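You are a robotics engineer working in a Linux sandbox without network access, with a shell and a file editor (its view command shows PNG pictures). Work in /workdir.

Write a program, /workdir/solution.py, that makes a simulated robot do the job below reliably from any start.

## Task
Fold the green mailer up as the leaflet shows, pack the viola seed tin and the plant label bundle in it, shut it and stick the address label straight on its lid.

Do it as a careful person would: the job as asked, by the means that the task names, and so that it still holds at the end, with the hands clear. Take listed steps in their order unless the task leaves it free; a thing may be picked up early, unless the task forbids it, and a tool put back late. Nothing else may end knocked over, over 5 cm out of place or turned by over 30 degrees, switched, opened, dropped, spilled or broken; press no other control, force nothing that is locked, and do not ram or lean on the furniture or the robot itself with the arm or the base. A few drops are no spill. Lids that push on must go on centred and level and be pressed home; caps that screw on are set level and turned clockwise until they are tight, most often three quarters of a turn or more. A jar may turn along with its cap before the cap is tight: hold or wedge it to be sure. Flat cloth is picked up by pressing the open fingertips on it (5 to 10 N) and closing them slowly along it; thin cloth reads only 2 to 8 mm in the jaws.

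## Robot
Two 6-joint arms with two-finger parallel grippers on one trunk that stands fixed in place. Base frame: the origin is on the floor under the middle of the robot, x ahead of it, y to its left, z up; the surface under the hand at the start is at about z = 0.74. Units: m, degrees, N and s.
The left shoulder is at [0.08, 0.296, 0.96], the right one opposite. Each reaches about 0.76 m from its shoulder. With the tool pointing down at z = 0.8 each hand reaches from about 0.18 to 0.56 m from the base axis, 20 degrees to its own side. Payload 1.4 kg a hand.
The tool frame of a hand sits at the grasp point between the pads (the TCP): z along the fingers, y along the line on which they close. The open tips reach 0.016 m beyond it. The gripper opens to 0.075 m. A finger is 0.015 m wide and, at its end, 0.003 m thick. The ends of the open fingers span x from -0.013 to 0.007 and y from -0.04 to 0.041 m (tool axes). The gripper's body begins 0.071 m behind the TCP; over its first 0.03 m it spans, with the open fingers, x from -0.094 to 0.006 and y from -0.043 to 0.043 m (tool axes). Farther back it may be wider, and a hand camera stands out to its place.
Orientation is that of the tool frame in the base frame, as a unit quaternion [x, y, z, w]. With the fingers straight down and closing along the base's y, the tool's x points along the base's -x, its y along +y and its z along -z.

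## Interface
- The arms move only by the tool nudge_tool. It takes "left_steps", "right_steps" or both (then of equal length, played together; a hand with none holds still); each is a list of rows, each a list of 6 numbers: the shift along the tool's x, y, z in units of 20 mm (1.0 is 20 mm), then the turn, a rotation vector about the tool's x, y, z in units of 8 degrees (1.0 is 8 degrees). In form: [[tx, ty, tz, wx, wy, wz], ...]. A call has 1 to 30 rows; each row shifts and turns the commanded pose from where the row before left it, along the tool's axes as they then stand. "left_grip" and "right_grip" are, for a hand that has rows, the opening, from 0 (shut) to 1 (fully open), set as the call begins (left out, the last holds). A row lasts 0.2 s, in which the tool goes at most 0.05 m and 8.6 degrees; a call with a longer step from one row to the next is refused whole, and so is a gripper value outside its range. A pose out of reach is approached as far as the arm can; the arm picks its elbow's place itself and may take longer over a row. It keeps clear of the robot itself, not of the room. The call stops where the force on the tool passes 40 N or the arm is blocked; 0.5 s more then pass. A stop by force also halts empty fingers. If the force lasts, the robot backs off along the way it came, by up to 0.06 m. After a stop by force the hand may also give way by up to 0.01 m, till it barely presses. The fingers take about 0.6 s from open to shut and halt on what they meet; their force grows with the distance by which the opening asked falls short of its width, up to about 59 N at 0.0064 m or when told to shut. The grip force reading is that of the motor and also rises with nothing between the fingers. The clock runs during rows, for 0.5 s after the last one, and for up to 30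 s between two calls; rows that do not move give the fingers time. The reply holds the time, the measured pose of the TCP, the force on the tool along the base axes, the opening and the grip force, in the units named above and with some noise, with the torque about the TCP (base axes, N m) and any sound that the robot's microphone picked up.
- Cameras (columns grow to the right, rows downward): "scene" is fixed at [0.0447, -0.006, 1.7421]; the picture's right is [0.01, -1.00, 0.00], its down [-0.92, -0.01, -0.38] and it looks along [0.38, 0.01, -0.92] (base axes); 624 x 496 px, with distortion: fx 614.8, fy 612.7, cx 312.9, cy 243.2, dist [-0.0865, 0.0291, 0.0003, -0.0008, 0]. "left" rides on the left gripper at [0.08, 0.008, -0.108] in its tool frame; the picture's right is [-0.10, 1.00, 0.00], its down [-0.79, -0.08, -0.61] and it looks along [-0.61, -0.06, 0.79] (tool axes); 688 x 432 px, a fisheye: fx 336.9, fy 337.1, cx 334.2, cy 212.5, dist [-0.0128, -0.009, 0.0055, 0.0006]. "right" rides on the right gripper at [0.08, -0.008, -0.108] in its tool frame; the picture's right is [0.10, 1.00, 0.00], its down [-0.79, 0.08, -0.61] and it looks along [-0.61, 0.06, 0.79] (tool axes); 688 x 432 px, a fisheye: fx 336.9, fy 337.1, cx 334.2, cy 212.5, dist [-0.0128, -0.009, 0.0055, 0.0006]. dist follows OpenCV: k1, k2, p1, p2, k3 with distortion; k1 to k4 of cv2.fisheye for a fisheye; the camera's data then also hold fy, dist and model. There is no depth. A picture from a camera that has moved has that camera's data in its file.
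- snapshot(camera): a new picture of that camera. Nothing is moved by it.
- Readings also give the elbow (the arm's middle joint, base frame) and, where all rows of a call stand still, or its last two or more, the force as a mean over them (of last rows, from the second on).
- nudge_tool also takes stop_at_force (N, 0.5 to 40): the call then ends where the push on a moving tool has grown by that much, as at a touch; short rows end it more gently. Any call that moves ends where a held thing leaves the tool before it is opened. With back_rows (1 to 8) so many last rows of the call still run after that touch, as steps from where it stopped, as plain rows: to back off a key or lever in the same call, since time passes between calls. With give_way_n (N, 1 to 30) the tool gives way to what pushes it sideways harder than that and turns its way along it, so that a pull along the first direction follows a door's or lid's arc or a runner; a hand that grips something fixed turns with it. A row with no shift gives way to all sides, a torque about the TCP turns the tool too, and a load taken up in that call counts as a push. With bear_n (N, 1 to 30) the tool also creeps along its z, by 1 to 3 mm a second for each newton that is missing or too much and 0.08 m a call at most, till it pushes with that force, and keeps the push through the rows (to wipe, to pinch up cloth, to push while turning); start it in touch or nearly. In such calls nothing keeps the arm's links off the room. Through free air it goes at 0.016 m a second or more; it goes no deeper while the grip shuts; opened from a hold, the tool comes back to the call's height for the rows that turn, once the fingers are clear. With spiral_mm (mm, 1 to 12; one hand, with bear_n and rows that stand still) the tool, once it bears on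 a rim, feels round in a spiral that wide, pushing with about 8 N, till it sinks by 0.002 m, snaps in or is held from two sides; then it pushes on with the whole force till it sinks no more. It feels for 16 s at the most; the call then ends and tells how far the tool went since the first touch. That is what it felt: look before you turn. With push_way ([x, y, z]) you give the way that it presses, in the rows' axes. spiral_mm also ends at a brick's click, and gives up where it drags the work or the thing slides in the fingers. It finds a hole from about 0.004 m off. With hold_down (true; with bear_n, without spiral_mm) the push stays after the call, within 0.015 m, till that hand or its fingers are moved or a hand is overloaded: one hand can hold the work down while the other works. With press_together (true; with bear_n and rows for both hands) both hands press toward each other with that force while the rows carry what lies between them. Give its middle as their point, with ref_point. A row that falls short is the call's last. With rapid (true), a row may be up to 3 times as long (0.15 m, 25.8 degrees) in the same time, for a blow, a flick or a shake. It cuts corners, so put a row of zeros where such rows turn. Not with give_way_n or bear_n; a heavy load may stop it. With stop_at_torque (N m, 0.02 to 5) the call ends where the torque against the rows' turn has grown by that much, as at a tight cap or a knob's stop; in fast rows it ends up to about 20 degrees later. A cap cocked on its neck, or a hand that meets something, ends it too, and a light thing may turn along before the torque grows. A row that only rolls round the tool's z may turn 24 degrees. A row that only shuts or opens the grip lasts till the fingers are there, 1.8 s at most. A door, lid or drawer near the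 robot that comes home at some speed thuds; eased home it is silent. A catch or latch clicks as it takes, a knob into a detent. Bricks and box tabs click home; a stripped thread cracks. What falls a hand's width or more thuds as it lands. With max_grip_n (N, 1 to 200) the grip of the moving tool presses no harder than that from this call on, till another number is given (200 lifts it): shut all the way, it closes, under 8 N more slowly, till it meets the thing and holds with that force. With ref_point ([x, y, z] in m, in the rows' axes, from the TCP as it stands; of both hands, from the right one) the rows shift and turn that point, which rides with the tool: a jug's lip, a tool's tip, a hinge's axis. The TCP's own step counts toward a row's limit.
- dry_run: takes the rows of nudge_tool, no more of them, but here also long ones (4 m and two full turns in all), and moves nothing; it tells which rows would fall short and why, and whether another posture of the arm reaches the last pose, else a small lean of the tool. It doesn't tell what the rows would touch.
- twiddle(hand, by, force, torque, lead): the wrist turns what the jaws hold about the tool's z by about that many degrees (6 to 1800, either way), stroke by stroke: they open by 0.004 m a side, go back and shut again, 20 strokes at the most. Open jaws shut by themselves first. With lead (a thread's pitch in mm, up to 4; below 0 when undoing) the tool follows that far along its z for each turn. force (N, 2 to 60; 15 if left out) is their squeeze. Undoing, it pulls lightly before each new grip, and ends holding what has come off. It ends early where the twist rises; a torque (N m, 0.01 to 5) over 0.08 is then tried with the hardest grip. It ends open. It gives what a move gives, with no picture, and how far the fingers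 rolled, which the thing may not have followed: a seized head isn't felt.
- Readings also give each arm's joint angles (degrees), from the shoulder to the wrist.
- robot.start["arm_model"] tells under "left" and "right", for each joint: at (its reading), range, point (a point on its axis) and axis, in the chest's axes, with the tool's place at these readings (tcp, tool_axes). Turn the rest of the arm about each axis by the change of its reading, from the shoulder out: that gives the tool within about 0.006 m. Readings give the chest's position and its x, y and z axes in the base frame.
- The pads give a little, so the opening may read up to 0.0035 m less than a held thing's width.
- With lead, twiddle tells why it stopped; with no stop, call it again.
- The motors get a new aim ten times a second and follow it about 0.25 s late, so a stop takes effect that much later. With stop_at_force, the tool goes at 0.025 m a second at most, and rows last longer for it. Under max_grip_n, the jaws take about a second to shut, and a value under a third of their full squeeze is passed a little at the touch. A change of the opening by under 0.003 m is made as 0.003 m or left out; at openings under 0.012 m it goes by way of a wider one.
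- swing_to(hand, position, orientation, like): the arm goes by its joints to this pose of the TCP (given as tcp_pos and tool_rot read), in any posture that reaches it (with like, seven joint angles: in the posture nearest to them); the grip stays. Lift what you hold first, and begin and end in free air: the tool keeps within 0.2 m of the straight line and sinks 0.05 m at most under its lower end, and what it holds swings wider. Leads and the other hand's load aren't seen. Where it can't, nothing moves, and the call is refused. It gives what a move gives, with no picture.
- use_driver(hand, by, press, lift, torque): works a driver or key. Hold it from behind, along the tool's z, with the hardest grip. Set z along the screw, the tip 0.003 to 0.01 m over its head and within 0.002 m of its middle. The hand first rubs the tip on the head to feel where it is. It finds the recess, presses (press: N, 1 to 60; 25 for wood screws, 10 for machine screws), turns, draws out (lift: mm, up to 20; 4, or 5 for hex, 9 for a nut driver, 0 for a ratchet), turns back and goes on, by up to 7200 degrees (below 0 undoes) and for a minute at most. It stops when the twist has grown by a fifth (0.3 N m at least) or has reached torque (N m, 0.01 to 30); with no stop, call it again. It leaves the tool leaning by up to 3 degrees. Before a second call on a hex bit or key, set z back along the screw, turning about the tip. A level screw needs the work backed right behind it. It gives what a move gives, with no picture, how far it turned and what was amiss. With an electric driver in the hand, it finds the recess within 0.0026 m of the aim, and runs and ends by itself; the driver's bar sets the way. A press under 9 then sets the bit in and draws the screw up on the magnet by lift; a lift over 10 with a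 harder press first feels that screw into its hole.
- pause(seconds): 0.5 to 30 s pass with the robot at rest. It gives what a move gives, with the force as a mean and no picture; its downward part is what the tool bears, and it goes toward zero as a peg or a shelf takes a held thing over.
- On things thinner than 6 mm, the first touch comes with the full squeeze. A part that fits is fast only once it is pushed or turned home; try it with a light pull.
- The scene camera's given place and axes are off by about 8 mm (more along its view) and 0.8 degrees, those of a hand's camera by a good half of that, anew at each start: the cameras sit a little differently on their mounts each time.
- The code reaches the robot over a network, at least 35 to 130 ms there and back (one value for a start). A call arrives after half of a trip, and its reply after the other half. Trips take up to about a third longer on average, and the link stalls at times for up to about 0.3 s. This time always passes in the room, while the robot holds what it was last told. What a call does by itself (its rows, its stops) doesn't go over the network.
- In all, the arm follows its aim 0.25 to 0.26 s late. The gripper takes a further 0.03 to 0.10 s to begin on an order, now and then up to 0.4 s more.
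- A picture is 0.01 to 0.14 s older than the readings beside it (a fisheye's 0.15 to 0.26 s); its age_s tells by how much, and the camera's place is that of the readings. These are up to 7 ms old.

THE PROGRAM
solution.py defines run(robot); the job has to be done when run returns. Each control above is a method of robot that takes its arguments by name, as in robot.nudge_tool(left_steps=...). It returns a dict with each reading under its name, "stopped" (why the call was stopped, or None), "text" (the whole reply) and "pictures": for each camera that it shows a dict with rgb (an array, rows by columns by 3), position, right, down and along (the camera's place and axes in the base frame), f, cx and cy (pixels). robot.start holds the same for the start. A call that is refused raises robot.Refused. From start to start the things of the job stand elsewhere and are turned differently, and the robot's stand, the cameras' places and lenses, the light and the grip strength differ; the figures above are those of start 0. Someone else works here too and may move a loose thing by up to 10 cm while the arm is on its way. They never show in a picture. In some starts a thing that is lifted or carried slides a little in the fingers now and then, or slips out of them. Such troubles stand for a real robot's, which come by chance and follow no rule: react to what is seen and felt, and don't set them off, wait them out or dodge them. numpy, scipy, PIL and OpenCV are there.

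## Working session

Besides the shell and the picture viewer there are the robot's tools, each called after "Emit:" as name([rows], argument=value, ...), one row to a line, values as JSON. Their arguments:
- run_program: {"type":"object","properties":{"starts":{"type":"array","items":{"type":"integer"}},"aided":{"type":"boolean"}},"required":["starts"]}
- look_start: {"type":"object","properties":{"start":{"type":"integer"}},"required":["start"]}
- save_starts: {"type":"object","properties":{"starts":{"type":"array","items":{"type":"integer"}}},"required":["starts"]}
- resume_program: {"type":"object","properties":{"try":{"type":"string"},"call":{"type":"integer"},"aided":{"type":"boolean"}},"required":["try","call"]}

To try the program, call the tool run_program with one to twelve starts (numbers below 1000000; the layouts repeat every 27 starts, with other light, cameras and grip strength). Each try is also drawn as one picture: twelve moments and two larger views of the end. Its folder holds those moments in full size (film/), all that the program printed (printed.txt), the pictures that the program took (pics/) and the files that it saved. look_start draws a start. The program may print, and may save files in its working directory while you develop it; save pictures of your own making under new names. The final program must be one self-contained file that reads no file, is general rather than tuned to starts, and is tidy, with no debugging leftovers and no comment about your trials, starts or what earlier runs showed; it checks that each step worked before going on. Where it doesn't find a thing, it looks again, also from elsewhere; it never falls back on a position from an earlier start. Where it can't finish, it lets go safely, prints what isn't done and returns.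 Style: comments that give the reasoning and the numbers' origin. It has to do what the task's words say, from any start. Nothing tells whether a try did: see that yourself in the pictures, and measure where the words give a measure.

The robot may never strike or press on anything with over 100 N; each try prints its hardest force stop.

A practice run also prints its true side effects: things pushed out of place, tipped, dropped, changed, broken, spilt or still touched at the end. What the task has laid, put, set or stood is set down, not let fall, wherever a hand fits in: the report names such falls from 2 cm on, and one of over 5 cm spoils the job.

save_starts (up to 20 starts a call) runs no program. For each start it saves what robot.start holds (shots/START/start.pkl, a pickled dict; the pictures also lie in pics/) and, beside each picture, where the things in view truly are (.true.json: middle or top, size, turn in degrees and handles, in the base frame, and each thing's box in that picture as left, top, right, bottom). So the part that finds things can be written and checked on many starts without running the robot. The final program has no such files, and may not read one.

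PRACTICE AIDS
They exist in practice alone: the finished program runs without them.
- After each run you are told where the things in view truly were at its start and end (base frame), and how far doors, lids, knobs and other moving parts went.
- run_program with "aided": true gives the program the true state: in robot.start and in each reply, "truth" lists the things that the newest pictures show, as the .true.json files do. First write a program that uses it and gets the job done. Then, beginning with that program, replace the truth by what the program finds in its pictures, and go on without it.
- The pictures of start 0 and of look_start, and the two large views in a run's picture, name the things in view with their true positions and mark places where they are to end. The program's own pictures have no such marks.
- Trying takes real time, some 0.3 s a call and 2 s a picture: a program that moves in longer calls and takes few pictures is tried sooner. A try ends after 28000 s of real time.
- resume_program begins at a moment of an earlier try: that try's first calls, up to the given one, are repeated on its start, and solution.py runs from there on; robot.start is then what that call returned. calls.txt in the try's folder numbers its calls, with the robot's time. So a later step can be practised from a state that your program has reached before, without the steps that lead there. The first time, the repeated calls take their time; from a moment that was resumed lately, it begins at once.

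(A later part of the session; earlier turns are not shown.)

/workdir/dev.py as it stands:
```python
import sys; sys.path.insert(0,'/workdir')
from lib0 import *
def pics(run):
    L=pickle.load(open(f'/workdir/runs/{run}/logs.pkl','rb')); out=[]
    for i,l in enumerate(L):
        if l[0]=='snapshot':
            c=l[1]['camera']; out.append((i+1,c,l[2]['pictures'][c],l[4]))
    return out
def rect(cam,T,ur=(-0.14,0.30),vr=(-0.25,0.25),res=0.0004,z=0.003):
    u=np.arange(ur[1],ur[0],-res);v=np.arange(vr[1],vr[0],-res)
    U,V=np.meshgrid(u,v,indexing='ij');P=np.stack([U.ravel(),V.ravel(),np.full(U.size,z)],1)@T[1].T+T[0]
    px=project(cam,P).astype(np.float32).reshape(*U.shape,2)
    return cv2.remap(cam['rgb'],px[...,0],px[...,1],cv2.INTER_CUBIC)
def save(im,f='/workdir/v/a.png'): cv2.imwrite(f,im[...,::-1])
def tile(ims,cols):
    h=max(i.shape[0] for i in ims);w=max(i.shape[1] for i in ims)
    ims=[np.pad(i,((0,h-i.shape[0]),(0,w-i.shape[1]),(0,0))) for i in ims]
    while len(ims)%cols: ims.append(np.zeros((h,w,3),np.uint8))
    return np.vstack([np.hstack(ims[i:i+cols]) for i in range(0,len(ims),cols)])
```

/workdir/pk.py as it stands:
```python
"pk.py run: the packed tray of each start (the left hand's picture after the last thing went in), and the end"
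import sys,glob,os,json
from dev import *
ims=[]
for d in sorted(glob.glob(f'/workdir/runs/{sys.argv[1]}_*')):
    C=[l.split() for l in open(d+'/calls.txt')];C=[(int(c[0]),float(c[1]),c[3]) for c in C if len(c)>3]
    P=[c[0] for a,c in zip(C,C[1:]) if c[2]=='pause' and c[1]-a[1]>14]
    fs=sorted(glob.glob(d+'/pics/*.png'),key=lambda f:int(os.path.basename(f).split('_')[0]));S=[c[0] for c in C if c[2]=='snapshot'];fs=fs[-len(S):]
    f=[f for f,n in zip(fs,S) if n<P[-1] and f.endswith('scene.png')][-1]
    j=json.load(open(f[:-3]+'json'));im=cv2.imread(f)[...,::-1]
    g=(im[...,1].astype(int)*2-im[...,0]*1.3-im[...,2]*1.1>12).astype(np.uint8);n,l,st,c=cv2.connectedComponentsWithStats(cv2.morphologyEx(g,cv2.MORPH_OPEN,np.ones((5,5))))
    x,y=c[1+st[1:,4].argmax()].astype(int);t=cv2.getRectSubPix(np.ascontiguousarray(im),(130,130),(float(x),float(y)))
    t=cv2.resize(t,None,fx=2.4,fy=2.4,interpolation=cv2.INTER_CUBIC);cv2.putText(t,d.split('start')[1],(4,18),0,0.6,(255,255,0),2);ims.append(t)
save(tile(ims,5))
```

Emit:
run_program(starts=[506,507,508,509,510,511,512,513,514,515], aided=false)

```text
start 506: the program ran to its end; ended at 1351 s after 592 calls; force stops 0; side effects: none; picture: runs/154_start506/film.png
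truly, at the start (base frame, m): green mailer middle [0.354, -0.013, 0.741], turned -99.0 degrees; viola seed tin middle [0.385, 0.361, 0.748], turned -176.0 degrees; green mailer inside top [0.358, -0.014, 0.743], turned -99.0 degrees; plant label bundle middle [0.57, 0.198, 0.748], turned 178.0 degrees; address label middle [0.306, -0.396, 0.815], turned -65.0 degrees; green mailer right outer wall middle [0.334, -0.136, 0.741], turned to -0.0 degrees (shut 90.0, open 0.0); green mailer left inner wall middle [0.386, 0.175, 0.741], turned to 0.0 degrees (shut 90.0, open 0.0); green mailer right wall top middle [0.328, -0.169, 0.741], turned to 0.0 degrees (shut 90.0, open 0.0); green mailer left wall top middle [0.38, 0.142, 0.741], turned to 0.0 degrees (shut 90.0, open 0.0); green mailer right front ear middle [0.254, -0.112, 0.741], turned to -0.0 degrees (shut 90.0, open 0.0); green mailer right inner wall middle [0.322, -0.202, 0.741], turned to 0.0 degrees (shut 90.0, open 0.0); green mailer left outer wall middle [0.374, 0.109, 0.741], turned to -0.0 degrees (shut 90.0, open 0.0); green mailer left front ear middle [0.291, 0.112, 0.741], turned to -0.0 degrees (shut 90.0, open 0.0); green mailer right back ear middle [0.417, -0.139, 0.741], turned to 0.0 degrees (shut 90.0, open 0.0); green mailer front wall middle [0.271, 0.001, 0.741], turned to 0.0 degrees (shut 90.0, open 0.0); green mailer left back ear middle [0.454, 0.085, 0.741], turned to 0.0 degrees (shut 90.0, open 0.0)
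truly, at the end (base frame, m): address label middle [0.42, -0.017, 0.802], turned -88.0 degrees; green mailer right wall top middle [0.425, -0.083, 0.802], turned to 92.5 degrees (shut 90.0, open 0.0); green mailer left wall top middle [0.416, 0.097, 0.803], turned to 88.8 degrees (shut 90.0, open 0.0); green mailer right outer wall middle [0.425, -0.086, 0.772], turned to 89.6 degrees (shut 90.0, open 0.0); green mailer left outer wall middle [0.416, 0.101, 0.772], turned to 89.5 degrees (shut 90.0, open 0.0); green mailer right lid wing middle [0.426, -0.075, 0.778], turned to 89.0 degrees (shut 90.0, open 0.0); green mailer right inner wall middle [0.425, -0.079, 0.772], turned to 86.8 degrees (shut 90.0, open 0.0); green mailer left inner wall middle [0.417, 0.093, 0.773], turned to 90.5 degrees (shut 90.0, open 0.0); green mailer left lid wing middle [0.418, 0.089, 0.778], turned to 89.8 degrees (shut 90.0, open 0.0); label feeder middle [0.342, -0.379, 0.777], turned -65.0 degrees; green mailer lid middle [0.421, 0.007, 0.8], turned to 91.5 degrees (shut 90.0, open 0.0); green mailer front wall middle [0.367, 0.005, 0.772], turned to 89.3 degrees (shut 90.0, open 0.0); green mailer back wall middle [0.474, 0.01, 0.772], turned to 91.1 degrees (shut 90.0, open 0.0); cover card middle [0.358, 0.535, 0.751], turned -89.0 degrees; batten rest middle [0.406, 0.535, 0.744], turned -90.0 degrees; blue blotter middle [0.443, 0.535, 0.751], turned -89.0 degrees
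truly, parts that move: green mailer right outer wall turns from 90 (shut) to 0 (open) degrees: -0 at the start, -0.2 to 90.4 on the way, 89.6 at the end; green mailer left inner wall turns from 90 (shut) to 0 (open) degrees: 0 at the start, 0 to 111.2 on the way, 90.5 at the end; green mailer right wall top turns from 90 (shut) to 0 (open) degrees: 0 at the start, 0 to 99.3 on the way, 92.5 at the end; green mailer left wall top turns from 90 (shut) to 0 (open) degrees: 0 at the start, -0.3 to 94.9 on the way, 88.8 at the end; green mailer right front ear turns from 90 (shut) to 0 (open) degrees: -0 at the start, -27.9 to 147.8 on the way, 89.5 at the end; green mailer right inner wall turns from 90 (shut) to 0 (open) degrees: 0 at the start, -0.1 to 107.2 on the way, 86.8 at the end; green mailer left outer wall turns from 90 (shut) to 0 (open) degrees: -0 at the start, -5.4 to 90.6 on the way, 89.5 at the end; green mailer left front ear turns from 90 (shut) to 0 (open) degrees: -0 at the start, -34 to 161.5 on the way, 89.5 at the end
The mailer is folded, packed, shut and labelled.

start 507: the program ran to its end; ended at 1362 s after 591 calls; force stops 0; side effects: none; picture: runs/154_start507/film.png
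truly, at the start (base frame, m): green mailer middle [0.318, 0.061, 0.741], turned -60.0 degrees; viola seed tin middle [0.247, 0.427, 0.748], turned 122.0 degrees; green mailer inside top [0.321, 0.063, 0.743], turned -60.0 degrees; plant label bundle middle [0.462, 0.414, 0.748], turned -141.0 degrees; address label middle [0.371, -0.294, 0.815], turned -103.0 degrees; green mailer front wall middle [0.246, 0.019, 0.741], turned to 0.0 degrees (shut 90.0, open 0.0); green mailer right front ear middle [0.304, -0.078, 0.741], turned to -0.0 degrees (shut 90.0, open 0.0); green mailer right outer wall middle [0.38, -0.046, 0.741], turned to -0.0 degrees (shut 90.0, open 0.0); green mailer right wall top middle [0.397, -0.075, 0.741], turned to 0.0 degrees (shut 90.0, open 0.0); green mailer left front ear middle [0.189, 0.118, 0.741], turned to -0.0 degrees (shut 90.0, open 0.0); green mailer right inner wall middle [0.414, -0.104, 0.741], turned to 0.0 degrees (shut 90.0, open 0.0); green mailer left back ear middle [0.332, 0.201, 0.741], turned to 0.0 degrees (shut 90.0, open 0.0); green mailer back wall middle [0.391, 0.104, 0.741], turned to -0.0 degrees (shut 90.0, open 0.0); green mailer right back ear middle [0.446, 0.005, 0.741], turned to 0.0 degrees (shut 90.0, open 0.0); green mailer left inner wall middle [0.222, 0.227, 0.741], turned to 0.0 degrees (shut 90.0, open 0.0); green mailer left wall top middle [0.239, 0.198, 0.741], turned to 0.0 degrees (shut 90.0, open 0.0)
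truly, at the end (base frame, m): green mailer middle [0.366, 0.022, 0.741], turned -85.0 degrees; address label middle [0.369, 0.001, 0.802], turned -86.0 degrees; green mailer right wall top middle [0.374, -0.068, 0.802], turned to 91.8 degrees (shut 90.0, open 0.0); green mailer left wall top middle [0.358, 0.111, 0.803], turned to 89.7 degrees (shut 90.0, open 0.0); green mailer right outer wall middle [0.374, -0.072, 0.772], turned to 89.6 degrees (shut 90.0, open 0.0); green mailer left outer wall middle [0.358, 0.115, 0.772], turned to 89.5 degrees (shut 90.0, open 0.0); green mailer right inner wall middle [0.374, -0.064, 0.772], turned to 87.5 degrees (shut 90.0, open 0.0); green mailer left inner wall middle [0.358, 0.108, 0.773], turned to 89.6 degrees (shut 90.0, open 0.0); green mailer left lid wing middle [0.36, 0.103, 0.778], turned to 91.0 degrees (shut 90.0, open 0.0); green mailer right lid wing middle [0.374, -0.059, 0.778], turned to 93.2 degrees (shut 90.0, open 0.0); label feeder middle [0.411, -0.304, 0.777], turned -103.0 degrees; green mailer lid middle [0.366, 0.022, 0.8], turned to 91.4 degrees (shut 90.0, open 0.0); green mailer front wall middle [0.312, 0.017, 0.772], turned to 89.3 degrees (shut 90.0, open 0.0); green mailer back wall middle [0.419, 0.026, 0.772], turned to 91.1 degrees (shut 90.0, open 0.0); cover card middle [0.308, 0.585, 0.751], turned -89.0 degrees; batten rest middle [0.356, 0.585, 0.744], turned -90.0 degrees
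truly, parts that move: green mailer front wall turns from 90 (shut) to 0 (open) degrees: 0 at the start, 0 to 145.6 on the way, 89.3 at the end; green mailer right front ear turns from 90 (shut) to 0 (open) degrees: -0 at the start, -25.6 to 139.6 on the way, 89.5 at the end; green mailer right outer wall turns from 90 (shut) to 0 (open) degrees: -0 at the start, -0.3 to 90.4 on the way, 89.6 at the end; green mailer right wall top turns from 90 (shut) to 0 (open) degrees: 0 at the start, 0 to 99.3 on the way, 91.8 at the end; green mailer left front ear turns from 90 (shut) to 0 (open) degrees: -0 at the start, -32.8 to 161.1 on the way, 89.5 at the end; green mailer right inner wall turns from 90 (shut) to 0 (open) degrees: 0 at the start, -0.1 to 110.1 on the way, 87.5 at the end; green mailer left back ear turns from 90 (shut) to 0 (open) degrees: 0 at the start, -43.3 to 168.2 on the way, 89.5 at the end; green mailer back wall turns from 90 (shut) to 0 (open) degrees: -0 at the start, -0 to 92.7 on the way, 91.1 at the end
The mailer is folded, packed, shut and labelled.

start 508: the program ran to its end; ended at 1324 s after 569 calls; force stops 0; side effects: none; picture: runs/154_start508/film.png
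truly, at the start (base frame, m): green mailer middle [0.375, -0.008, 0.741], turned -78.0 degrees; viola seed tin middle [0.336, 0.322, 0.748], turned 127.0 degrees; green mailer inside top [0.379, -0.007, 0.743], turned -78.0 degrees; plant label bundle middle [0.521, 0.248, 0.748], turned 28.0 degrees; address label middle [0.366, -0.43, 0.815], turned -113.0 degrees; green mailer left inner wall middle [0.334, 0.178, 0.741], turned to 0.0 degrees (shut 90.0, open 0.0); green mailer left wall top middle [0.341, 0.146, 0.741], turned to 0.0 degrees (shut 90.0, open 0.0); green mailer right front ear middle [0.319, -0.137, 0.741], turned to -0.0 degrees (shut 90.0, open 0.0); green mailer left outer wall middle [0.348, 0.113, 0.741], turned to -0.0 degrees (shut 90.0, open 0.0); green mailer front wall middle [0.293, -0.026, 0.741], turned to 0.0 degrees (shut 90.0, open 0.0); green mailer right outer wall middle [0.402, -0.129, 0.741], turned to -0.0 degrees (shut 90.0, open 0.0); green mailer left back ear middle [0.431, 0.12, 0.741], turned to 0.0 degrees (shut 90.0, open 0.0); green mailer right wall top middle [0.409, -0.162, 0.741], turned to 0.0 degrees (shut 90.0, open 0.0); green mailer left front ear middle [0.27, 0.085, 0.741], turned to -0.0 degrees (shut 90.0, open 0.0); green mailer right inner wall middle [0.416, -0.195, 0.741], turned to 0.0 degrees (shut 90.0, open 0.0); green mailer right back ear middle [0.48, -0.101, 0.741], turned to 0.0 degrees (shut 90.0, open 0.0)
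truly, at the end (base frame, m): green mailer middle [0.416, 0.005, 0.741], turned -91.0 degrees; address label middle [0.415, -0.017, 0.802], turned -90.0 degrees; green mailer right wall top middle [0.415, -0.085, 0.802], turned to 92.5 degrees (shut 90.0, open 0.0); green mailer left wall top middle [0.417, 0.096, 0.803], turned to 90.3 degrees (shut 90.0, open 0.0); green mailer right outer wall middle [0.415, -0.088, 0.772], turned to 89.6 degrees (shut 90.0, open 0.0); green mailer left outer wall middle [0.417, 0.099, 0.772], turned to 89.5 degrees (shut 90.0, open 0.0); green mailer right lid wing middle [0.416, -0.077, 0.778], turned to 89.9 degrees (shut 90.0, open 0.0); green mailer right inner wall middle [0.415, -0.081, 0.772], turned to 86.8 degrees (shut 90.0, open 0.0); green mailer left lid wing middle [0.418, 0.088, 0.778], turned to 89.3 degrees (shut 90.0, open 0.0); green mailer left inner wall middle [0.417, 0.092, 0.772], turned to 89.0 degrees (shut 90.0, open 0.0); green mailer lid middle [0.416, 0.005, 0.8], turned to 91.5 degrees (shut 90.0, open 0.0); green mailer front wall middle [0.362, 0.006, 0.772], turned to 89.4 degrees (shut 90.0, open 0.0); green mailer back wall middle [0.469, 0.005, 0.772], turned to 91.1 degrees (shut 90.0, open 0.0); label feeder middle [0.404, -0.446, 0.777], turned -113.0 degrees; cover card middle [0.408, 0.485, 0.751], turned -89.0 degrees; pink blotter middle [0.323, 0.485, 0.751], turned -91.0 degrees
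truly, parts that move: green mailer left inner wall turns from 90 (shut) to 0 (open) degrees: 0 at the start, -0.1 to 111.2 on the way, 89 at the end; green mailer left wall top turns from 90 (shut) to 0 (open) degrees: 0 at the start, 0 to 94.9 on the way, 90.3 at the end; green mailer right front ear turns from 90 (shut) to 0 (open) degrees: -0 at the start, -34.6 to 156.7 on the way, 89.5 at the end; green mailer left outer wall turns from 90 (shut) to 0 (open) degrees: -0 at the start, -0 to 90.5 on the way, 89.5 at the end; green mailer front wall turns from 90 (shut) to 0 (open) degrees: 0 at the start, -0.1 to 147.2 on the way, 89.4 at the end; green mailer right outer wall turns from 90 (shut) to 0 (open) degrees: -0 at the start, -5 to 90.5 on the way, 89.6 at the end; green mailer left back ear turns from 90 (shut) to 0 (open) degrees: 0 at the start, -25.8 to 164.3 on the way, 89.5 at the end; green mailer right wall top turns from 90 (shut) to 0 (open) degrees: 0 at the start, -0.3 to 99 on the way, 92.5 at the end
The mailer is folded, packed, shut and labelled.

start 509: the program ran to its end; ended at 1543 s after 644 calls; force stops 0; side effects: none; picture: runs/154_start509/film.png
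truly, at the start (base frame, m): green mailer middle [0.373, -0.06, 0.741], turned -74.0 degrees; viola seed tin middle [0.405, 0.265, 0.748], turned 66.0 degrees; green mailer inside top [0.377, -0.059, 0.743], turned -74.0 degrees; plant label bundle middle [0.557, 0.219, 0.748], turned -26.0 degrees; address label middle [0.483, -0.332, 0.815], turned -90.0 degrees; green mailer left inner wall middle [0.321, 0.124, 0.741], turned to 0.0 degrees (shut 90.0, open 0.0); green mailer left wall top middle [0.33, 0.092, 0.741], turned to 0.0 degrees (shut 90.0, open 0.0); green mailer left outer wall middle [0.339, 0.06, 0.741], turned to -0.0 degrees (shut 90.0, open 0.0); green mailer left back ear middle [0.422, 0.072, 0.741], turned to 0.0 degrees (shut 90.0, open 0.0); green mailer front wall middle [0.292, -0.082, 0.741], turned to 0.0 degrees (shut 90.0, open 0.0); green mailer right front ear middle [0.324, -0.191, 0.741], turned to -0.0 degrees (shut 90.0, open 0.0); green mailer right outer wall middle [0.406, -0.179, 0.741], turned to -0.0 degrees (shut 90.0, open 0.0); green mailer left lid wing middle [0.505, 0.086, 0.741], turned to 0.0 degrees (shut 90.0, open 0.0); green mailer left front ear middle [0.263, 0.027, 0.741], turned to -0.0 degrees (shut 90.0, open 0.0); green mailer right wall top middle [0.415, -0.212, 0.741], turned to 0.0 degrees (shut 90.0, open 0.0); green mailer right inner wall middle [0.424, -0.244, 0.741], turned to 0.0 degrees (shut 90.0, open 0.0)
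truly, at the end (base frame, m): address label middle [0.411, -0.031, 0.802], turned -88.0 degrees; green mailer left wall top middle [0.408, 0.082, 0.803], turned to 88.7 degrees (shut 90.0, open 0.0); green mailer right wall top middle [0.41, -0.099, 0.802], turned to 91.7 degrees (shut 90.0, open 0.0); green mailer left outer wall middle [0.408, 0.085, 0.772], turned to 89.5 degrees (shut 90.0, open 0.0); green mailer right outer wall middle [0.41, -0.102, 0.772], turned to 89.6 degrees (shut 90.0, open 0.0); green mailer left inner wall middle [0.408, 0.078, 0.773], turned to 90.6 degrees (shut 90.0, open 0.0); green mailer left lid wing middle [0.41, 0.073, 0.778], turned to 90.3 degrees (shut 90.0, open 0.0); green mailer right lid wing middle [0.411, -0.091, 0.778], turned to 89.0 degrees (shut 90.0, open 0.0); green mailer right inner wall middle [0.41, -0.095, 0.772], turned to 87.6 degrees (shut 90.0, open 0.0); label feeder middle [0.524, -0.332, 0.777], turned -90.0 degrees; green mailer lid middle [0.41, -0.008, 0.8], turned to 91.4 degrees (shut 90.0, open 0.0); green mailer front wall middle [0.356, -0.009, 0.772], turned to 89.3 degrees (shut 90.0, open 0.0); green mailer tuck flap middle [0.359, -0.009, 0.771], turned to 88.1 degrees (shut 90.0, open 0.0); green mailer back wall middle [0.462, -0.008, 0.772], turned to 91.1 degrees (shut 90.0, open 0.0); cover card middle [0.358, 0.485, 0.751], turned -89.0 degrees; batten rest middle [0.406, 0.485, 0.744], turned -90.0 degrees
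truly, parts that move: green mailer left inner wall turns from 90 (shut) to 0 (open) degrees: 0 at the start, -0.1 to 109 on the way, 90.6 at the end; green mailer left wall top turns from 90 (shut) to 0 (open) degrees: 0 at the start, -0.3 to 96.2 on the way, 88.7 at the end; green mailer left outer wall turns from 90 (shut) to 0 (open) degrees: -0 at the start, -7 to 90.4 on the way, 89.5 at the end; green mailer left back ear turns from 90 (shut) to 0 (open) degrees: 0 at the start, -27.8 to 162.8 on the way, 89.5 at the end; green mailer front wall turns from 90 (shut) to 0 (open) degrees: 0 at the start, 0 to 148 on the way, 89.3 at the end; green mailer right front ear turns from 90 (shut) to 0 (open) degrees: -0 at the start, -32.7 to 160.1 on the way, 89.5 at the end; green mailer right outer wall turns from 90 (shut) to 0 (open) degrees: -0 at the start, -0.1 to 90.5 on the way, 89.6 at the end; green mailer left lid wing turns from 90 (shut) to 0 (open) degrees: 0 at the start, -31.1 to 153.8 on the way, 90.3 at the end
While trying to fold the left wing: the crease wing is at 66 degrees.
The mailer is folded, packed, shut and labelled.

start 510: the program ran to its end; ended at 1361 s after 569 calls; force stops 1, the hardest at 40 N; side effects: none; picture: runs/154_start510/film.png
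truly, at the start (base frame, m): green mailer middle [0.386, 0.042, 0.741], turned -124.0 degrees; viola seed tin middle [0.335, 0.32, 0.748], turned -94.0 degrees; green mailer inside top [0.389, 0.04, 0.743], turned -124.0 degrees; plant label bundle middle [0.439, 0.267, 0.748], turned 76.0 degrees; address label middle [0.519, -0.405, 0.815], turned -88.0 degrees; green mailer right wall top middle [0.297, -0.088, 0.741], turned to 0.0 degrees (shut 90.0, open 0.0); green mailer right outer wall middle [0.316, -0.06, 0.741], turned to -0.0 degrees (shut 90.0, open 0.0); green mailer right inner wall middle [0.278, -0.115, 0.741], turned to 0.0 degrees (shut 90.0, open 0.0); green mailer right back ear middle [0.39, -0.098, 0.741], turned to 0.0 degrees (shut 90.0, open 0.0); green mailer left front ear middle [0.382, 0.183, 0.741], turned to -0.0 degrees (shut 90.0, open 0.0); green mailer right front ear middle [0.254, -0.005, 0.741], turned to -0.0 degrees (shut 90.0, open 0.0); green mailer front wall middle [0.317, 0.09, 0.741], turned to 0.0 degrees (shut 90.0, open 0.0); green mailer right lid wing middle [0.465, -0.138, 0.741], turned to 0.0 degrees (shut 90.0, open 0.0); green mailer back wall middle [0.455, -0.005, 0.741], turned to -0.0 degrees (shut 90.0, open 0.0); green mailer left outer wall middle [0.456, 0.145, 0.741], turned to -0.0 degrees (shut 90.0, open 0.0); green mailer left wall top middle [0.475, 0.173, 0.741], turned to 0.0 degrees (shut 90.0, open 0.0)
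truly, at the end (base frame, m): green mailer middle [0.412, -0.005, 0.741], turned -91.0 degrees; address label middle [0.411, -0.024, 0.802], turned -91.0 degrees; green mailer right wall top middle [0.41, -0.095, 0.802], turned to 92.3 degrees (shut 90.0, open 0.0); green mailer left wall top middle [0.414, 0.086, 0.803], turned to 89.5 degrees (shut 90.0, open 0.0); green mailer right outer wall middle [0.41, -0.098, 0.772], turned to 89.6 degrees (shut 90.0, open 0.0); green mailer left outer wall middle [0.414, 0.089, 0.772], turned to 89.5 degrees (shut 90.0, open 0.0); green mailer right inner wall middle [0.41, -0.091, 0.772], turned to 87.0 degrees (shut 90.0, open 0.0); green mailer right lid wing middle [0.412, -0.086, 0.778], turned to 91.5 degrees (shut 90.0, open 0.0); green mailer left lid wing middle [0.415, 0.078, 0.778], turned to 89.0 degrees (shut 90.0, open 0.0); green mailer left inner wall middle [0.414, 0.082, 0.773], turned to 89.9 degrees (shut 90.0, open 0.0); green mailer lid middle [0.412, -0.005, 0.8], turned to 91.3 degrees (shut 90.0, open 0.0); green mailer tuck flap middle [0.361, -0.004, 0.771], turned to 88.3 degrees (shut 90.0, open 0.0); green mailer front wall middle [0.358, -0.004, 0.772], turned to 89.3 degrees (shut 90.0, open 0.0); green mailer back wall middle [0.465, -0.006, 0.772], turned to 91.1 degrees (shut 90.0, open 0.0); label feeder middle [0.56, -0.404, 0.777], turned -88.0 degrees; cover card middle [0.408, 0.485, 0.751], turned -89.0 degrees
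truly, parts that move: green mailer right wall top turns from 90 (shut) to 0 (open) degrees: 0 at the start, 0 to 99.2 on the way, 92.3 at the end; green mailer right outer wall turns from 90 (shut) to 0 (open) degrees: -0 at the start, -6 to 90.5 on the way, 89.6 at the end; green mailer right inner wall turns from 90 (shut) to 0 (open) degrees: 0 at the start, -1.1 to 108.3 on the way, 87 at the end; green mailer right back ear turns from 90 (shut) to 0 (open) degrees: 0 at the start, -26.3 to 164.9 on the way, 89.5 at the end; green mailer left front ear turns from 90 (shut) to 0 (open) degrees: -0 at the start, -35.6 to 161.7 on the way, 89.5 at the end; green mailer right front ear turns from 90 (shut) to 0 (open) degrees: -0 at the start, -34 to 158.4 on the way, 89.5 at the end; green mailer front wall turns from 90 (shut) to 0 (open) degrees: 0 at the start, -0.1 to 148.6 on the way, 89.3 at the end; green mailer right lid wing turns from 90 (shut) to 0 (open) degrees: 0 at the start, -11.2 to 155.6 on the way, 91.5 at the end
The mailer is folded, packed, shut and labelled.

start 511: the program ran to its end; ended at 1364 s after 591 calls; force stops 0; side effects: none; picture: runs/154_start511/film.png
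truly, at the start (base frame, m): green mailer middle [0.319, -0.019, 0.741], turned -68.0 degrees; viola seed tin middle [0.472, 0.281, 0.748], turned -87.0 degrees; green mailer inside top [0.322, -0.017, 0.743], turned -68.0 degrees; plant label bundle middle [0.269, 0.278, 0.748], turned -33.0 degrees; address label middle [0.48, -0.334, 0.815], turned -57.0 degrees; green mailer right outer wall middle [0.364, -0.134, 0.741], turned to -0.0 degrees (shut 90.0, open 0.0); green mailer right front ear middle [0.283, -0.155, 0.741], turned to -0.0 degrees (shut 90.0, open 0.0); green mailer front wall middle [0.241, -0.05, 0.741], turned to 0.0 degrees (shut 90.0, open 0.0); green mailer right wall top middle [0.376, -0.166, 0.741], turned to 0.0 degrees (shut 90.0, open 0.0); green mailer right back ear middle [0.437, -0.094, 0.741], turned to 0.0 degrees (shut 90.0, open 0.0); green mailer back wall middle [0.397, 0.012, 0.741], turned to -0.0 degrees (shut 90.0, open 0.0); green mailer right inner wall middle [0.389, -0.197, 0.741], turned to 0.0 degrees (shut 90.0, open 0.0); green mailer left inner wall middle [0.249, 0.159, 0.741], turned to 0.0 degrees (shut 90.0, open 0.0); green mailer left wall top middle [0.261, 0.128, 0.741], turned to 0.0 degrees (shut 90.0, open 0.0); green mailer left outer wall middle [0.273, 0.096, 0.741], turned to -0.0 degrees (shut 90.0, open 0.0); green mailer left back ear middle [0.354, 0.117, 0.741], turned to 0.0 degrees (shut 90.0, open 0.0)
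truly, at the end (base frame, m): address label middle [0.421, -0.031, 0.802], turned -88.0 degrees; green mailer left wall top middle [0.411, 0.078, 0.802], turned to 91.0 degrees (shut 90.0, open 0.0); green mailer right wall top middle [0.419, -0.102, 0.802], turned to 91.2 degrees (shut 90.0, open 0.0); green mailer left outer wall middle [0.41, 0.081, 0.772], turned to 89.5 degrees (shut 90.0, open 0.0); green mailer right outer wall middle [0.419, -0.106, 0.772], turned to 89.6 degrees (shut 90.0, open 0.0); green mailer left inner wall middle [0.411, 0.074, 0.772], turned to 88.3 degrees (shut 90.0, open 0.0); green mailer left lid wing middle [0.412, 0.07, 0.778], turned to 90.1 degrees (shut 90.0, open 0.0); green mailer right lid wing middle [0.42, -0.094, 0.778], turned to 89.0 degrees (shut 90.0, open 0.0); green mailer right inner wall middle [0.419, -0.098, 0.772], turned to 88.1 degrees (shut 90.0, open 0.0); label feeder middle [0.514, -0.312, 0.777], turned -57.0 degrees; green mailer lid middle [0.415, -0.012, 0.8], turned to 91.5 degrees (shut 90.0, open 0.0); green mailer front wall middle [0.361, -0.015, 0.772], turned to 89.3 degrees (shut 90.0, open 0.0); green mailer back wall middle [0.468, -0.01, 0.772], turned to 91.1 degrees (shut 90.0, open 0.0); blue blotter middle [0.393, 0.485, 0.751], turned -89.0 degrees; batten rest middle [0.355, 0.485, 0.744], turned -90.0 degrees; cover card middle [0.308, 0.485, 0.751], turned -89.0 degrees
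truly, parts that move: green mailer right outer wall turns from 90 (shut) to 0 (open) degrees: -0 at the start, -0.2 to 90.4 on the way, 89.6 at the end; green mailer right front ear turns from 90 (shut) to 0 (open) degrees: -0 at the start, -21.5 to 153.5 on the way, 89.5 at the end; green mailer front wall turns from 90 (shut) to 0 (open) degrees: 0 at the start, 0 to 144.1 on the way, 89.3 at the end; green mailer right wall top turns from 90 (shut) to 0 (open) degrees: 0 at the start, 0 to 99.2 on the way, 91.2 at the end; green mailer right back ear turns from 90 (shut) to 0 (open) degrees: 0 at the start, -33.9 to 165.5 on the way, 89.5 at the end; green mailer back wall turns from 90 (shut) to 0 (open) degrees: -0 at the start, -0 to 93.1 on the way, 91.1 at the end; green mailer right inner wall turns from 90 (shut) to 0 (open) degrees: 0 at the start, 0 to 108.3 on the way, 88.1 at the end; green mailer left inner wall turns from 90 (shut) to 0 (open) degrees: 0 at the start, -0.1 to 111 on the way, 88.3 at the end
The mailer is folded, packed, shut and labelled.

start 512: the program ran to its end; ended at 1351 s after 562 calls; force stops 0; side effects: none; picture: runs/154_start512/film.png
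truly, at the start (base frame, m): green mailer middle [0.283, 0.176, 0.741], turned -91.0 degrees; viola seed tin middle [0.284, 0.469, 0.748], turned -146.0 degrees; green mailer inside top [0.287, 0.176, 0.743], turned -91.0 degrees; plant label bundle middle [0.423, 0.414, 0.748], turned 161.0 degrees; address label middle [0.389, -0.252, 0.815], turned -101.0 degrees; green mailer right wall top middle [0.281, 0.019, 0.741], turned to 0.0 degrees (shut 90.0, open 0.0); green mailer right inner wall middle [0.28, -0.015, 0.741], turned to 0.0 degrees (shut 90.0, open 0.0); green mailer right outer wall middle [0.281, 0.052, 0.741], turned to -0.0 degrees (shut 90.0, open 0.0); green mailer right front ear middle [0.199, 0.064, 0.741], turned to -0.0 degrees (shut 90.0, open 0.0); green mailer right back ear middle [0.364, 0.062, 0.741], turned to 0.0 degrees (shut 90.0, open 0.0); green mailer left outer wall middle [0.285, 0.3, 0.741], turned to -0.0 degrees (shut 90.0, open 0.0); green mailer left wall top middle [0.286, 0.334, 0.741], turned to 0.0 degrees (shut 90.0, open 0.0); green mailer left front ear middle [0.202, 0.291, 0.741], turned to -0.0 degrees (shut 90.0, open 0.0); green mailer left inner wall middle [0.286, 0.368, 0.741], turned to 0.0 degrees (shut 90.0, open 0.0); green mailer left back ear middle [0.368, 0.288, 0.741], turned to 0.0 degrees (shut 90.0, open 0.0); green mailer front wall middle [0.199, 0.178, 0.741], turned to -0.0 degrees (shut 90.0, open 0.0)
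truly, at the end (base frame, m): address label middle [0.388, 0.003, 0.802], turned -84.0 degrees; green mailer left wall top middle [0.378, 0.116, 0.803], turned to 86.3 degrees (shut 90.0, open 0.0); green mailer right wall top middle [0.397, -0.064, 0.802], turned to 92.6 degrees (shut 90.0, open 0.0); label feeder middle [0.429, -0.26, 0.777], turned -101.0 degrees; green mailer left outer wall middle [0.378, 0.119, 0.772], turned to 89.6 degrees (shut 90.0, open 0.0); green mailer right outer wall middle [0.398, -0.067, 0.772], turned to 89.6 degrees (shut 90.0, open 0.0); green mailer left inner wall middle [0.378, 0.112, 0.773], turned to 93.0 degrees (shut 90.0, open 0.0); green mailer left lid wing middle [0.38, 0.107, 0.778], turned to 92.0 degrees (shut 90.0, open 0.0); green mailer right inner wall middle [0.397, -0.06, 0.772], turned to 86.7 degrees (shut 90.0, open 0.0); green mailer right lid wing middle [0.397, -0.055, 0.778], turned to 90.6 degrees (shut 90.0, open 0.0); green mailer lid middle [0.388, 0.026, 0.8], turned to 91.4 degrees (shut 90.0, open 0.0); green mailer front wall middle [0.334, 0.02, 0.772], turned to 89.3 degrees (shut 90.0, open 0.0); green mailer tuck flap middle [0.337, 0.021, 0.771], turned to 88.2 degrees (shut 90.0, open 0.0); green mailer back wall middle [0.44, 0.032, 0.772], turned to 91.1 degrees (shut 90.0, open 0.0); leaflet middle [0.758, 0.003, 0.873], turned -92.0 degrees; cover card middle [0.358, 0.635, 0.751], turned -89.0 degrees
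truly, parts that move: green mailer right wall top turns from 90 (shut) to 0 (open) degrees: 0 at the start, -0.5 to 99.2 on the way, 92.6 at the end; green mailer right inner wall turns from 90 (shut) to 0 (open) degrees: 0 at the start, -0.5 to 112.1 on the way, 86.7 at the end; green mailer right outer wall turns from 90 (shut) to 0 (open) degrees: -0 at the start, -0.4 to 90.4 on the way, 89.6 at the end; green mailer right front ear turns from 90 (shut) to 0 (open) degrees: -0 at the start, -30.5 to 155.7 on the way, 89.5 at the end; green mailer right back ear turns from 90 (shut) to 0 (open) degrees: 0 at the start, -30.6 to 162.3 on the way, 89.5 at the end; green mailer left outer wall turns from 90 (shut) to 0 (open) degrees: -0 at the start, -4.6 to 90.8 on the way, 89.6 at the end; green mailer left wall top turns from 90 (shut) to 0 (open) degrees: 0 at the start, -0.3 to 94.3 on the way, 86.3 at the end; green mailer left front ear turns from 90 (shut) to 0 (open) degrees: -0 at the start, -34.4 to 159.9 on the way, 89.5 at the end
The mailer is folded, packed, shut and labelled.

start 513: the program ran to its end; ended at 1498 s after 637 calls; force stops 1, the hardest at 40 N; side effects: none; picture: runs/154_start513/film.png
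truly, at the start (base frame, m): green mailer middle [0.262, 0.03, 0.741], turned -84.0 degrees; viola seed tin middle [0.348, 0.322, 0.748], turned -77.0 degrees; green mailer inside top [0.266, 0.03, 0.743], turned -84.0 degrees; plant label bundle middle [0.457, 0.369, 0.748], turned -151.0 degrees; address label middle [0.477, -0.25, 0.815], turned -65.0 degrees; green mailer right outer wall middle [0.276, -0.094, 0.741], turned to -0.0 degrees (shut 90.0, open 0.0); green mailer left inner wall middle [0.242, 0.22, 0.741], turned to 0.0 degrees (shut 90.0, open 0.0); green mailer right back ear middle [0.357, -0.074, 0.741], turned to 0.0 degrees (shut 90.0, open 0.0); green mailer left back ear middle [0.332, 0.151, 0.741], turned to 0.0 degrees (shut 90.0, open 0.0); green mailer right wall top middle [0.279, -0.127, 0.741], turned to 0.0 degrees (shut 90.0, open 0.0); green mailer left wall top middle [0.245, 0.186, 0.741], turned to 0.0 degrees (shut 90.0, open 0.0); green mailer right front ear middle [0.192, -0.092, 0.741], turned to -0.0 degrees (shut 90.0, open 0.0); green mailer back wall middle [0.346, 0.039, 0.741], turned to -0.0 degrees (shut 90.0, open 0.0); green mailer left outer wall middle [0.249, 0.153, 0.741], turned to -0.0 degrees (shut 90.0, open 0.0); green mailer front wall middle [0.179, 0.02, 0.741], turned to 0.0 degrees (shut 90.0, open 0.0); green mailer right inner wall middle [0.283, -0.16, 0.741], turned to 0.0 degrees (shut 90.0, open 0.0)
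truly, at the end (base frame, m): address label middle [0.406, -0.008, 0.802], turned -90.0 degrees; green mailer right wall top middle [0.402, -0.078, 0.802], turned to 91.4 degrees (shut 90.0, open 0.0); green mailer left wall top middle [0.403, 0.103, 0.803], turned to 90.2 degrees (shut 90.0, open 0.0); green mailer right outer wall middle [0.402, -0.081, 0.772], turned to 89.6 degrees (shut 90.0, open 0.0); green mailer left outer wall middle [0.403, 0.106, 0.772], turned to 89.5 degrees (shut 90.0, open 0.0); green mailer right inner wall middle [0.402, -0.074, 0.772], turned to 88.0 degrees (shut 90.0, open 0.0); green mailer right lid wing middle [0.403, -0.07, 0.778], turned to 90.4 degrees (shut 90.0, open 0.0); green mailer left lid wing middle [0.404, 0.095, 0.778], turned to 89.0 degrees (shut 90.0, open 0.0); green mailer left inner wall middle [0.403, 0.099, 0.773], turned to 89.2 degrees (shut 90.0, open 0.0); label feeder middle [0.513, -0.233, 0.777], turned -65.0 degrees; green mailer lid middle [0.403, 0.012, 0.8], turned to 91.5 degrees (shut 90.0, open 0.0); green mailer tuck flap middle [0.352, 0.013, 0.771], turned to 88.1 degrees (shut 90.0, open 0.0); green mailer front wall middle [0.349, 0.013, 0.772], turned to 89.3 degrees (shut 90.0, open 0.0); green mailer back wall middle [0.455, 0.012, 0.772], turned to 91.1 degrees (shut 90.0, open 0.0); blue blotter middle [0.393, 0.535, 0.751], turned -89.0 degrees; batten rest middle [0.356, 0.535, 0.744], turned -90.0 degrees
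truly, parts that move: green mailer right outer wall turns from 90 (shut) to 0 (open) degrees: -0 at the start, -0.1 to 90.5 on the way, 89.6 at the end; green mailer left inner wall turns from 90 (shut) to 0 (open) degrees: 0 at the start, -0.1 to 107.3 on the way, 89.2 at the end; green mailer right back ear turns from 90 (shut) to 0 (open) degrees: 0 at the start, -29.2 to 170 on the way, 89.6 at the end; green mailer left back ear turns from 90 (shut) to 0 (open) degrees: 0 at the start, -29.2 to 158.7 on the way, 89.5 at the end; green mailer right wall top turns from 90 (shut) to 0 (open) degrees: 0 at the start, 0 to 95.1 on the way, 91.4 at the end; green mailer left wall top turns from 90 (shut) to 0 (open) degrees: 0 at the start, -0.2 to 99.4 on the way, 90.2 at the end; green mailer right front ear turns from 90 (shut) to 0 (open) degrees: -0 at the start, -30.9 to 156.1 on the way, 89.5 at the end; green mailer back wall turns from 90 (shut) to 0 (open) degrees: -0 at the start, -0 to 92.8 on the way, 91.1 at the end
While trying to fold the left wing: the crease wing is at 71 degrees.
The mailer is folded, packed, shut and labelled.

start 514: the program ran to its end; ended at 1367 s after 594 calls; force stops 0; side effects: none; picture: runs/154_start514/film.png
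truly, at the start (base frame, m): green mailer middle [0.343, -0.104, 0.741], turned -105.0 degrees; viola seed tin middle [0.35, 0.261, 0.748], turned -95.0 degrees; green mailer inside top [0.347, -0.105, 0.743], turned -105.0 degrees; plant label bundle middle [0.423, 0.219, 0.748], turned -75.0 degrees; address label middle [0.309, -0.447, 0.815], turned -121.0 degrees; green mailer right outer wall middle [0.312, -0.224, 0.741], turned to -0.0 degrees (shut 90.0, open 0.0); green mailer right back ear middle [0.394, -0.235, 0.741], turned to 0.0 degrees (shut 90.0, open 0.0); green mailer back wall middle [0.425, -0.126, 0.741], turned to -0.0 degrees (shut 90.0, open 0.0); green mailer right wall top middle [0.303, -0.257, 0.741], turned to 0.0 degrees (shut 90.0, open 0.0); green mailer right front ear middle [0.234, -0.192, 0.741], turned to -0.0 degrees (shut 90.0, open 0.0); green mailer front wall middle [0.263, -0.083, 0.741], turned to 0.0 degrees (shut 90.0, open 0.0); green mailer left inner wall middle [0.393, 0.081, 0.741], turned to 0.0 degrees (shut 90.0, open 0.0); green mailer left front ear middle [0.293, 0.027, 0.741], turned to -0.0 degrees (shut 90.0, open 0.0); green mailer left wall top middle [0.384, 0.049, 0.741], turned to 0.0 degrees (shut 90.0, open 0.0); green mailer right inner wall middle [0.294, -0.289, 0.741], turned to 0.0 degrees (shut 90.0, open 0.0); green mailer right lid wing middle [0.478, -0.248, 0.741], turned to 0.0 degrees (shut 90.0, open 0.0)
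truly, at the end (base frame, m): address label middle [0.356, -0.049, 0.802], turned -91.0 degrees; green mailer left wall top middle [0.362, 0.061, 0.803], turned to 88.9 degrees (shut 90.0, open 0.0); green mailer right wall top middle [0.36, -0.119, 0.802], turned to 92.4 degrees (shut 90.0, open 0.0); green mailer left outer wall middle [0.363, 0.064, 0.772], turned to 89.5 degrees (shut 90.0, open 0.0); green mailer right outer wall middle [0.36, -0.123, 0.772], turned to 89.6 degrees (shut 90.0, open 0.0); green mailer left lid wing middle [0.364, 0.053, 0.778], turned to 89.0 degrees (shut 90.0, open 0.0); green mailer left inner wall middle [0.362, 0.057, 0.773], turned to 90.4 degrees (shut 90.0, open 0.0); green mailer right lid wing middle [0.361, -0.111, 0.778], turned to 89.0 degrees (shut 90.0, open 0.0); green mailer right inner wall middle [0.36, -0.115, 0.772], turned to 86.9 degrees (shut 90.0, open 0.0); green mailer lid middle [0.362, -0.029, 0.8], turned to 91.5 degrees (shut 90.0, open 0.0); green mailer front wall middle [0.307, -0.028, 0.772], turned to 89.3 degrees (shut 90.0, open 0.0); green mailer back wall middle [0.414, -0.03, 0.772], turned to 91.1 degrees (shut 90.0, open 0.0); label feeder middle [0.344, -0.467, 0.777], turned -121.0 degrees; cover card middle [0.358, 0.435, 0.751], turned -89.0 degrees; pink blotter middle [0.273, 0.435, 0.751], turned -91.0 degrees; batten rest middle [0.406, 0.435, 0.744], turned -90.0 degrees
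truly, parts that move: green mailer right outer wall turns from 90 (shut) to 0 (open) degrees: -0 at the start, -2.6 to 90.5 on the way, 89.6 at the end; green mailer right back ear turns from 90 (shut) to 0 (open) degrees: 0 at the start, -29.9 to 166.8 on the way, 89.5 at the end; green mailer back wall turns from 90 (shut) to 0 (open) degrees: -0 at the start, -0 to 93.6 on the way, 91.1 at the end; green mailer right wall top turns from 90 (shut) to 0 (open) degrees: 0 at the start, 0 to 99 on the way, 92.4 at the end; green mailer right front ear turns from 90 (shut) to 0 (open) degrees: -0 at the start, -20.8 to 159.2 on the way, 89.5 at the end; green mailer front wall turns from 90 (shut) to 0 (open) degrees: 0 at the start, -0.1 to 143.8 on the way, 89.3 at the end; green mailer left inner wall turns from 90 (shut) to 0 (open) degrees: 0 at the start, -0.1 to 111.4 on the way, 90.4 at the end; green mailer left front ear turns from 90 (shut) to 0 (open) degrees: -0 at the start, -33.1 to 168.5 on the way, 89.5 at the end
The mailer is folded, packed, shut and labelled.

start 515: the program ran to its end; ended at 1416 s after 619 calls; force stops 0; side effects: none; picture: runs/154_start515/film.png
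truly, at the start (base frame, m): green mailer middle [0.365, -0.032, 0.741], turned -77.0 degrees; viola seed tin middle [0.429, 0.368, 0.748], turned -160.0 degrees; green mailer inside top [0.369, -0.031, 0.743], turned -77.0 degrees; plant label bundle middle [0.458, 0.235, 0.748], turned 170.0 degrees; address label middle [0.461, -0.363, 0.815], turned -71.0 degrees; green mailer left wall top middle [0.329, 0.122, 0.741], turned to 0.0 degrees (shut 90.0, open 0.0); green mailer left inner wall middle [0.321, 0.154, 0.741], turned to 0.0 degrees (shut 90.0, open 0.0); green mailer left outer wall middle [0.337, 0.089, 0.741], turned to -0.0 degrees (shut 90.0, open 0.0); green mailer left front ear middle [0.259, 0.059, 0.741], turned to -0.0 degrees (shut 90.0, open 0.0); green mailer left back ear middle [0.42, 0.097, 0.741], turned to 0.0 degrees (shut 90.0, open 0.0); green mailer front wall middle [0.284, -0.051, 0.741], turned to 0.0 degrees (shut 90.0, open 0.0); green mailer right front ear middle [0.311, -0.161, 0.741], turned to -0.0 degrees (shut 90.0, open 0.0); green mailer back wall middle [0.447, -0.013, 0.741], turned to -0.0 degrees (shut 90.0, open 0.0); green mailer left lid wing middle [0.503, 0.108, 0.741], turned to 0.0 degrees (shut 90.0, open 0.0); green mailer right outer wall middle [0.394, -0.153, 0.741], turned to -0.0 degrees (shut 90.0, open 0.0); green mailer right wall top middle [0.401, -0.186, 0.741], turned to 0.0 degrees (shut 90.0, open 0.0)
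truly, at the end (base frame, m): address label middle [0.364, -0.017, 0.802], turned -93.0 degrees; green mailer right wall top middle [0.364, -0.087, 0.802], turned to 92.5 degrees (shut 90.0, open 0.0); green mailer left wall top middle [0.373, 0.093, 0.802], turned to 92.6 degrees (shut 90.0, open 0.0); green mailer right outer wall middle [0.364, -0.09, 0.772], turned to 89.6 degrees (shut 90.0, open 0.0); green mailer right lid wing middle [0.365, -0.079, 0.778], turned to 89.0 degrees (shut 90.0, open 0.0); green mailer right inner wall middle [0.364, -0.083, 0.772], turned to 86.9 degrees (shut 90.0, open 0.0); green mailer left outer wall middle [0.373, 0.096, 0.772], turned to 89.6 degrees (shut 90.0, open 0.0); green mailer left lid wing middle [0.373, 0.085, 0.778], turned to 89.0 degrees (shut 90.0, open 0.0); green mailer left inner wall middle [0.372, 0.089, 0.772], turned to 86.7 degrees (shut 90.0, open 0.0); green mailer lid middle [0.369, 0.003, 0.8], turned to 91.4 degrees (shut 90.0, open 0.0); green mailer front wall middle [0.314, 0.006, 0.772], turned to 89.3 degrees (shut 90.0, open 0.0); green mailer tuck flap middle [0.317, 0.005, 0.771], turned to 88.2 degrees (shut 90.0, open 0.0); green mailer back wall middle [0.421, 0.001, 0.772], turned to 91.1 degrees (shut 90.0, open 0.0); label feeder middle [0.499, -0.349, 0.777], turned -71.0 degrees; pink blotter middle [0.323, 0.535, 0.751], turned -91.0 degrees; cover card middle [0.408, 0.535, 0.751], turned -89.0 degrees
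truly, parts that move: green mailer left wall top turns from 90 (shut) to 0 (open) degrees: 0 at the start, -0.6 to 94.9 on the way, 92.6 at the end; green mailer left inner wall turns from 90 (shut) to 0 (open) degrees: 0 at the start, -0.2 to 110.7 on the way, 86.7 at the end; green mailer left outer wall turns from 90 (shut) to 0 (open) degrees: -0 at the start, -3.3 to 90.4 on the way, 89.6 at the end; green mailer left front ear turns from 90 (shut) to 0 (open) degrees: -0 at the start, -33 to 164.6 on the way, 89.5 at the end; green mailer left back ear turns from 90 (shut) to 0 (open) degrees: 0 at the start, -25.9 to 164 on the way, 89.5 at the end; green mailer front wall turns from 90 (shut) to 0 (open) degrees: 0 at the start, 0 to 145.9 on the way, 89.3 at the end; green mailer right front ear turns from 90 (shut) to 0 (open) degrees: -0 at the start, -26.6 to 157.9 on the way, 89.5 at the end; green mailer back wall turns from 90 (shut) to 0 (open) degrees: -0 at the start, -0 to 93.8 on the way, 91.1 at the end
The mailer is folded, packed, shut and labelled.
```

```bash
cd /workdir && python pk.py 154 && cp v/a.png v/packed154.png && ls runs/154_start506 runs/154_start506/film | head -40; cat runs/154_start5*/printed.txt
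```

```text
runs/154_start506:
calls.txt
film
film.png
pics
printed.txt
solution.py

runs/154_start506/film:
00_0s.png
01_75s.png
02_275s.png
03_416s.png
04_636s.png
05_757s.png
06_860s.png
07_945s.png
08_1081s.png
09_1186s.png
10_1299s.png
11_1351s.png
The mailer is folded, packed, shut and labelled.
The mailer is folded, packed, shut and labelled.
The mailer is folded, packed, shut and labelled.
While trying to fold the left wing: the crease wing is at 66 degrees.
The mailer is folded, packed, shut and labelled.
The mailer is folded, packed, shut and labelled.
The mailer is folded, packed, shut and labelled.
The mailer is folded, packed, shut and labelled.
While trying to fold the left wing: the crease wing is at 71 degrees.
The mailer is folded, packed, shut and labelled.
The mailer is folded, packed, shut and labelled.
The mailer is folded, packed, shut and labelled.
```

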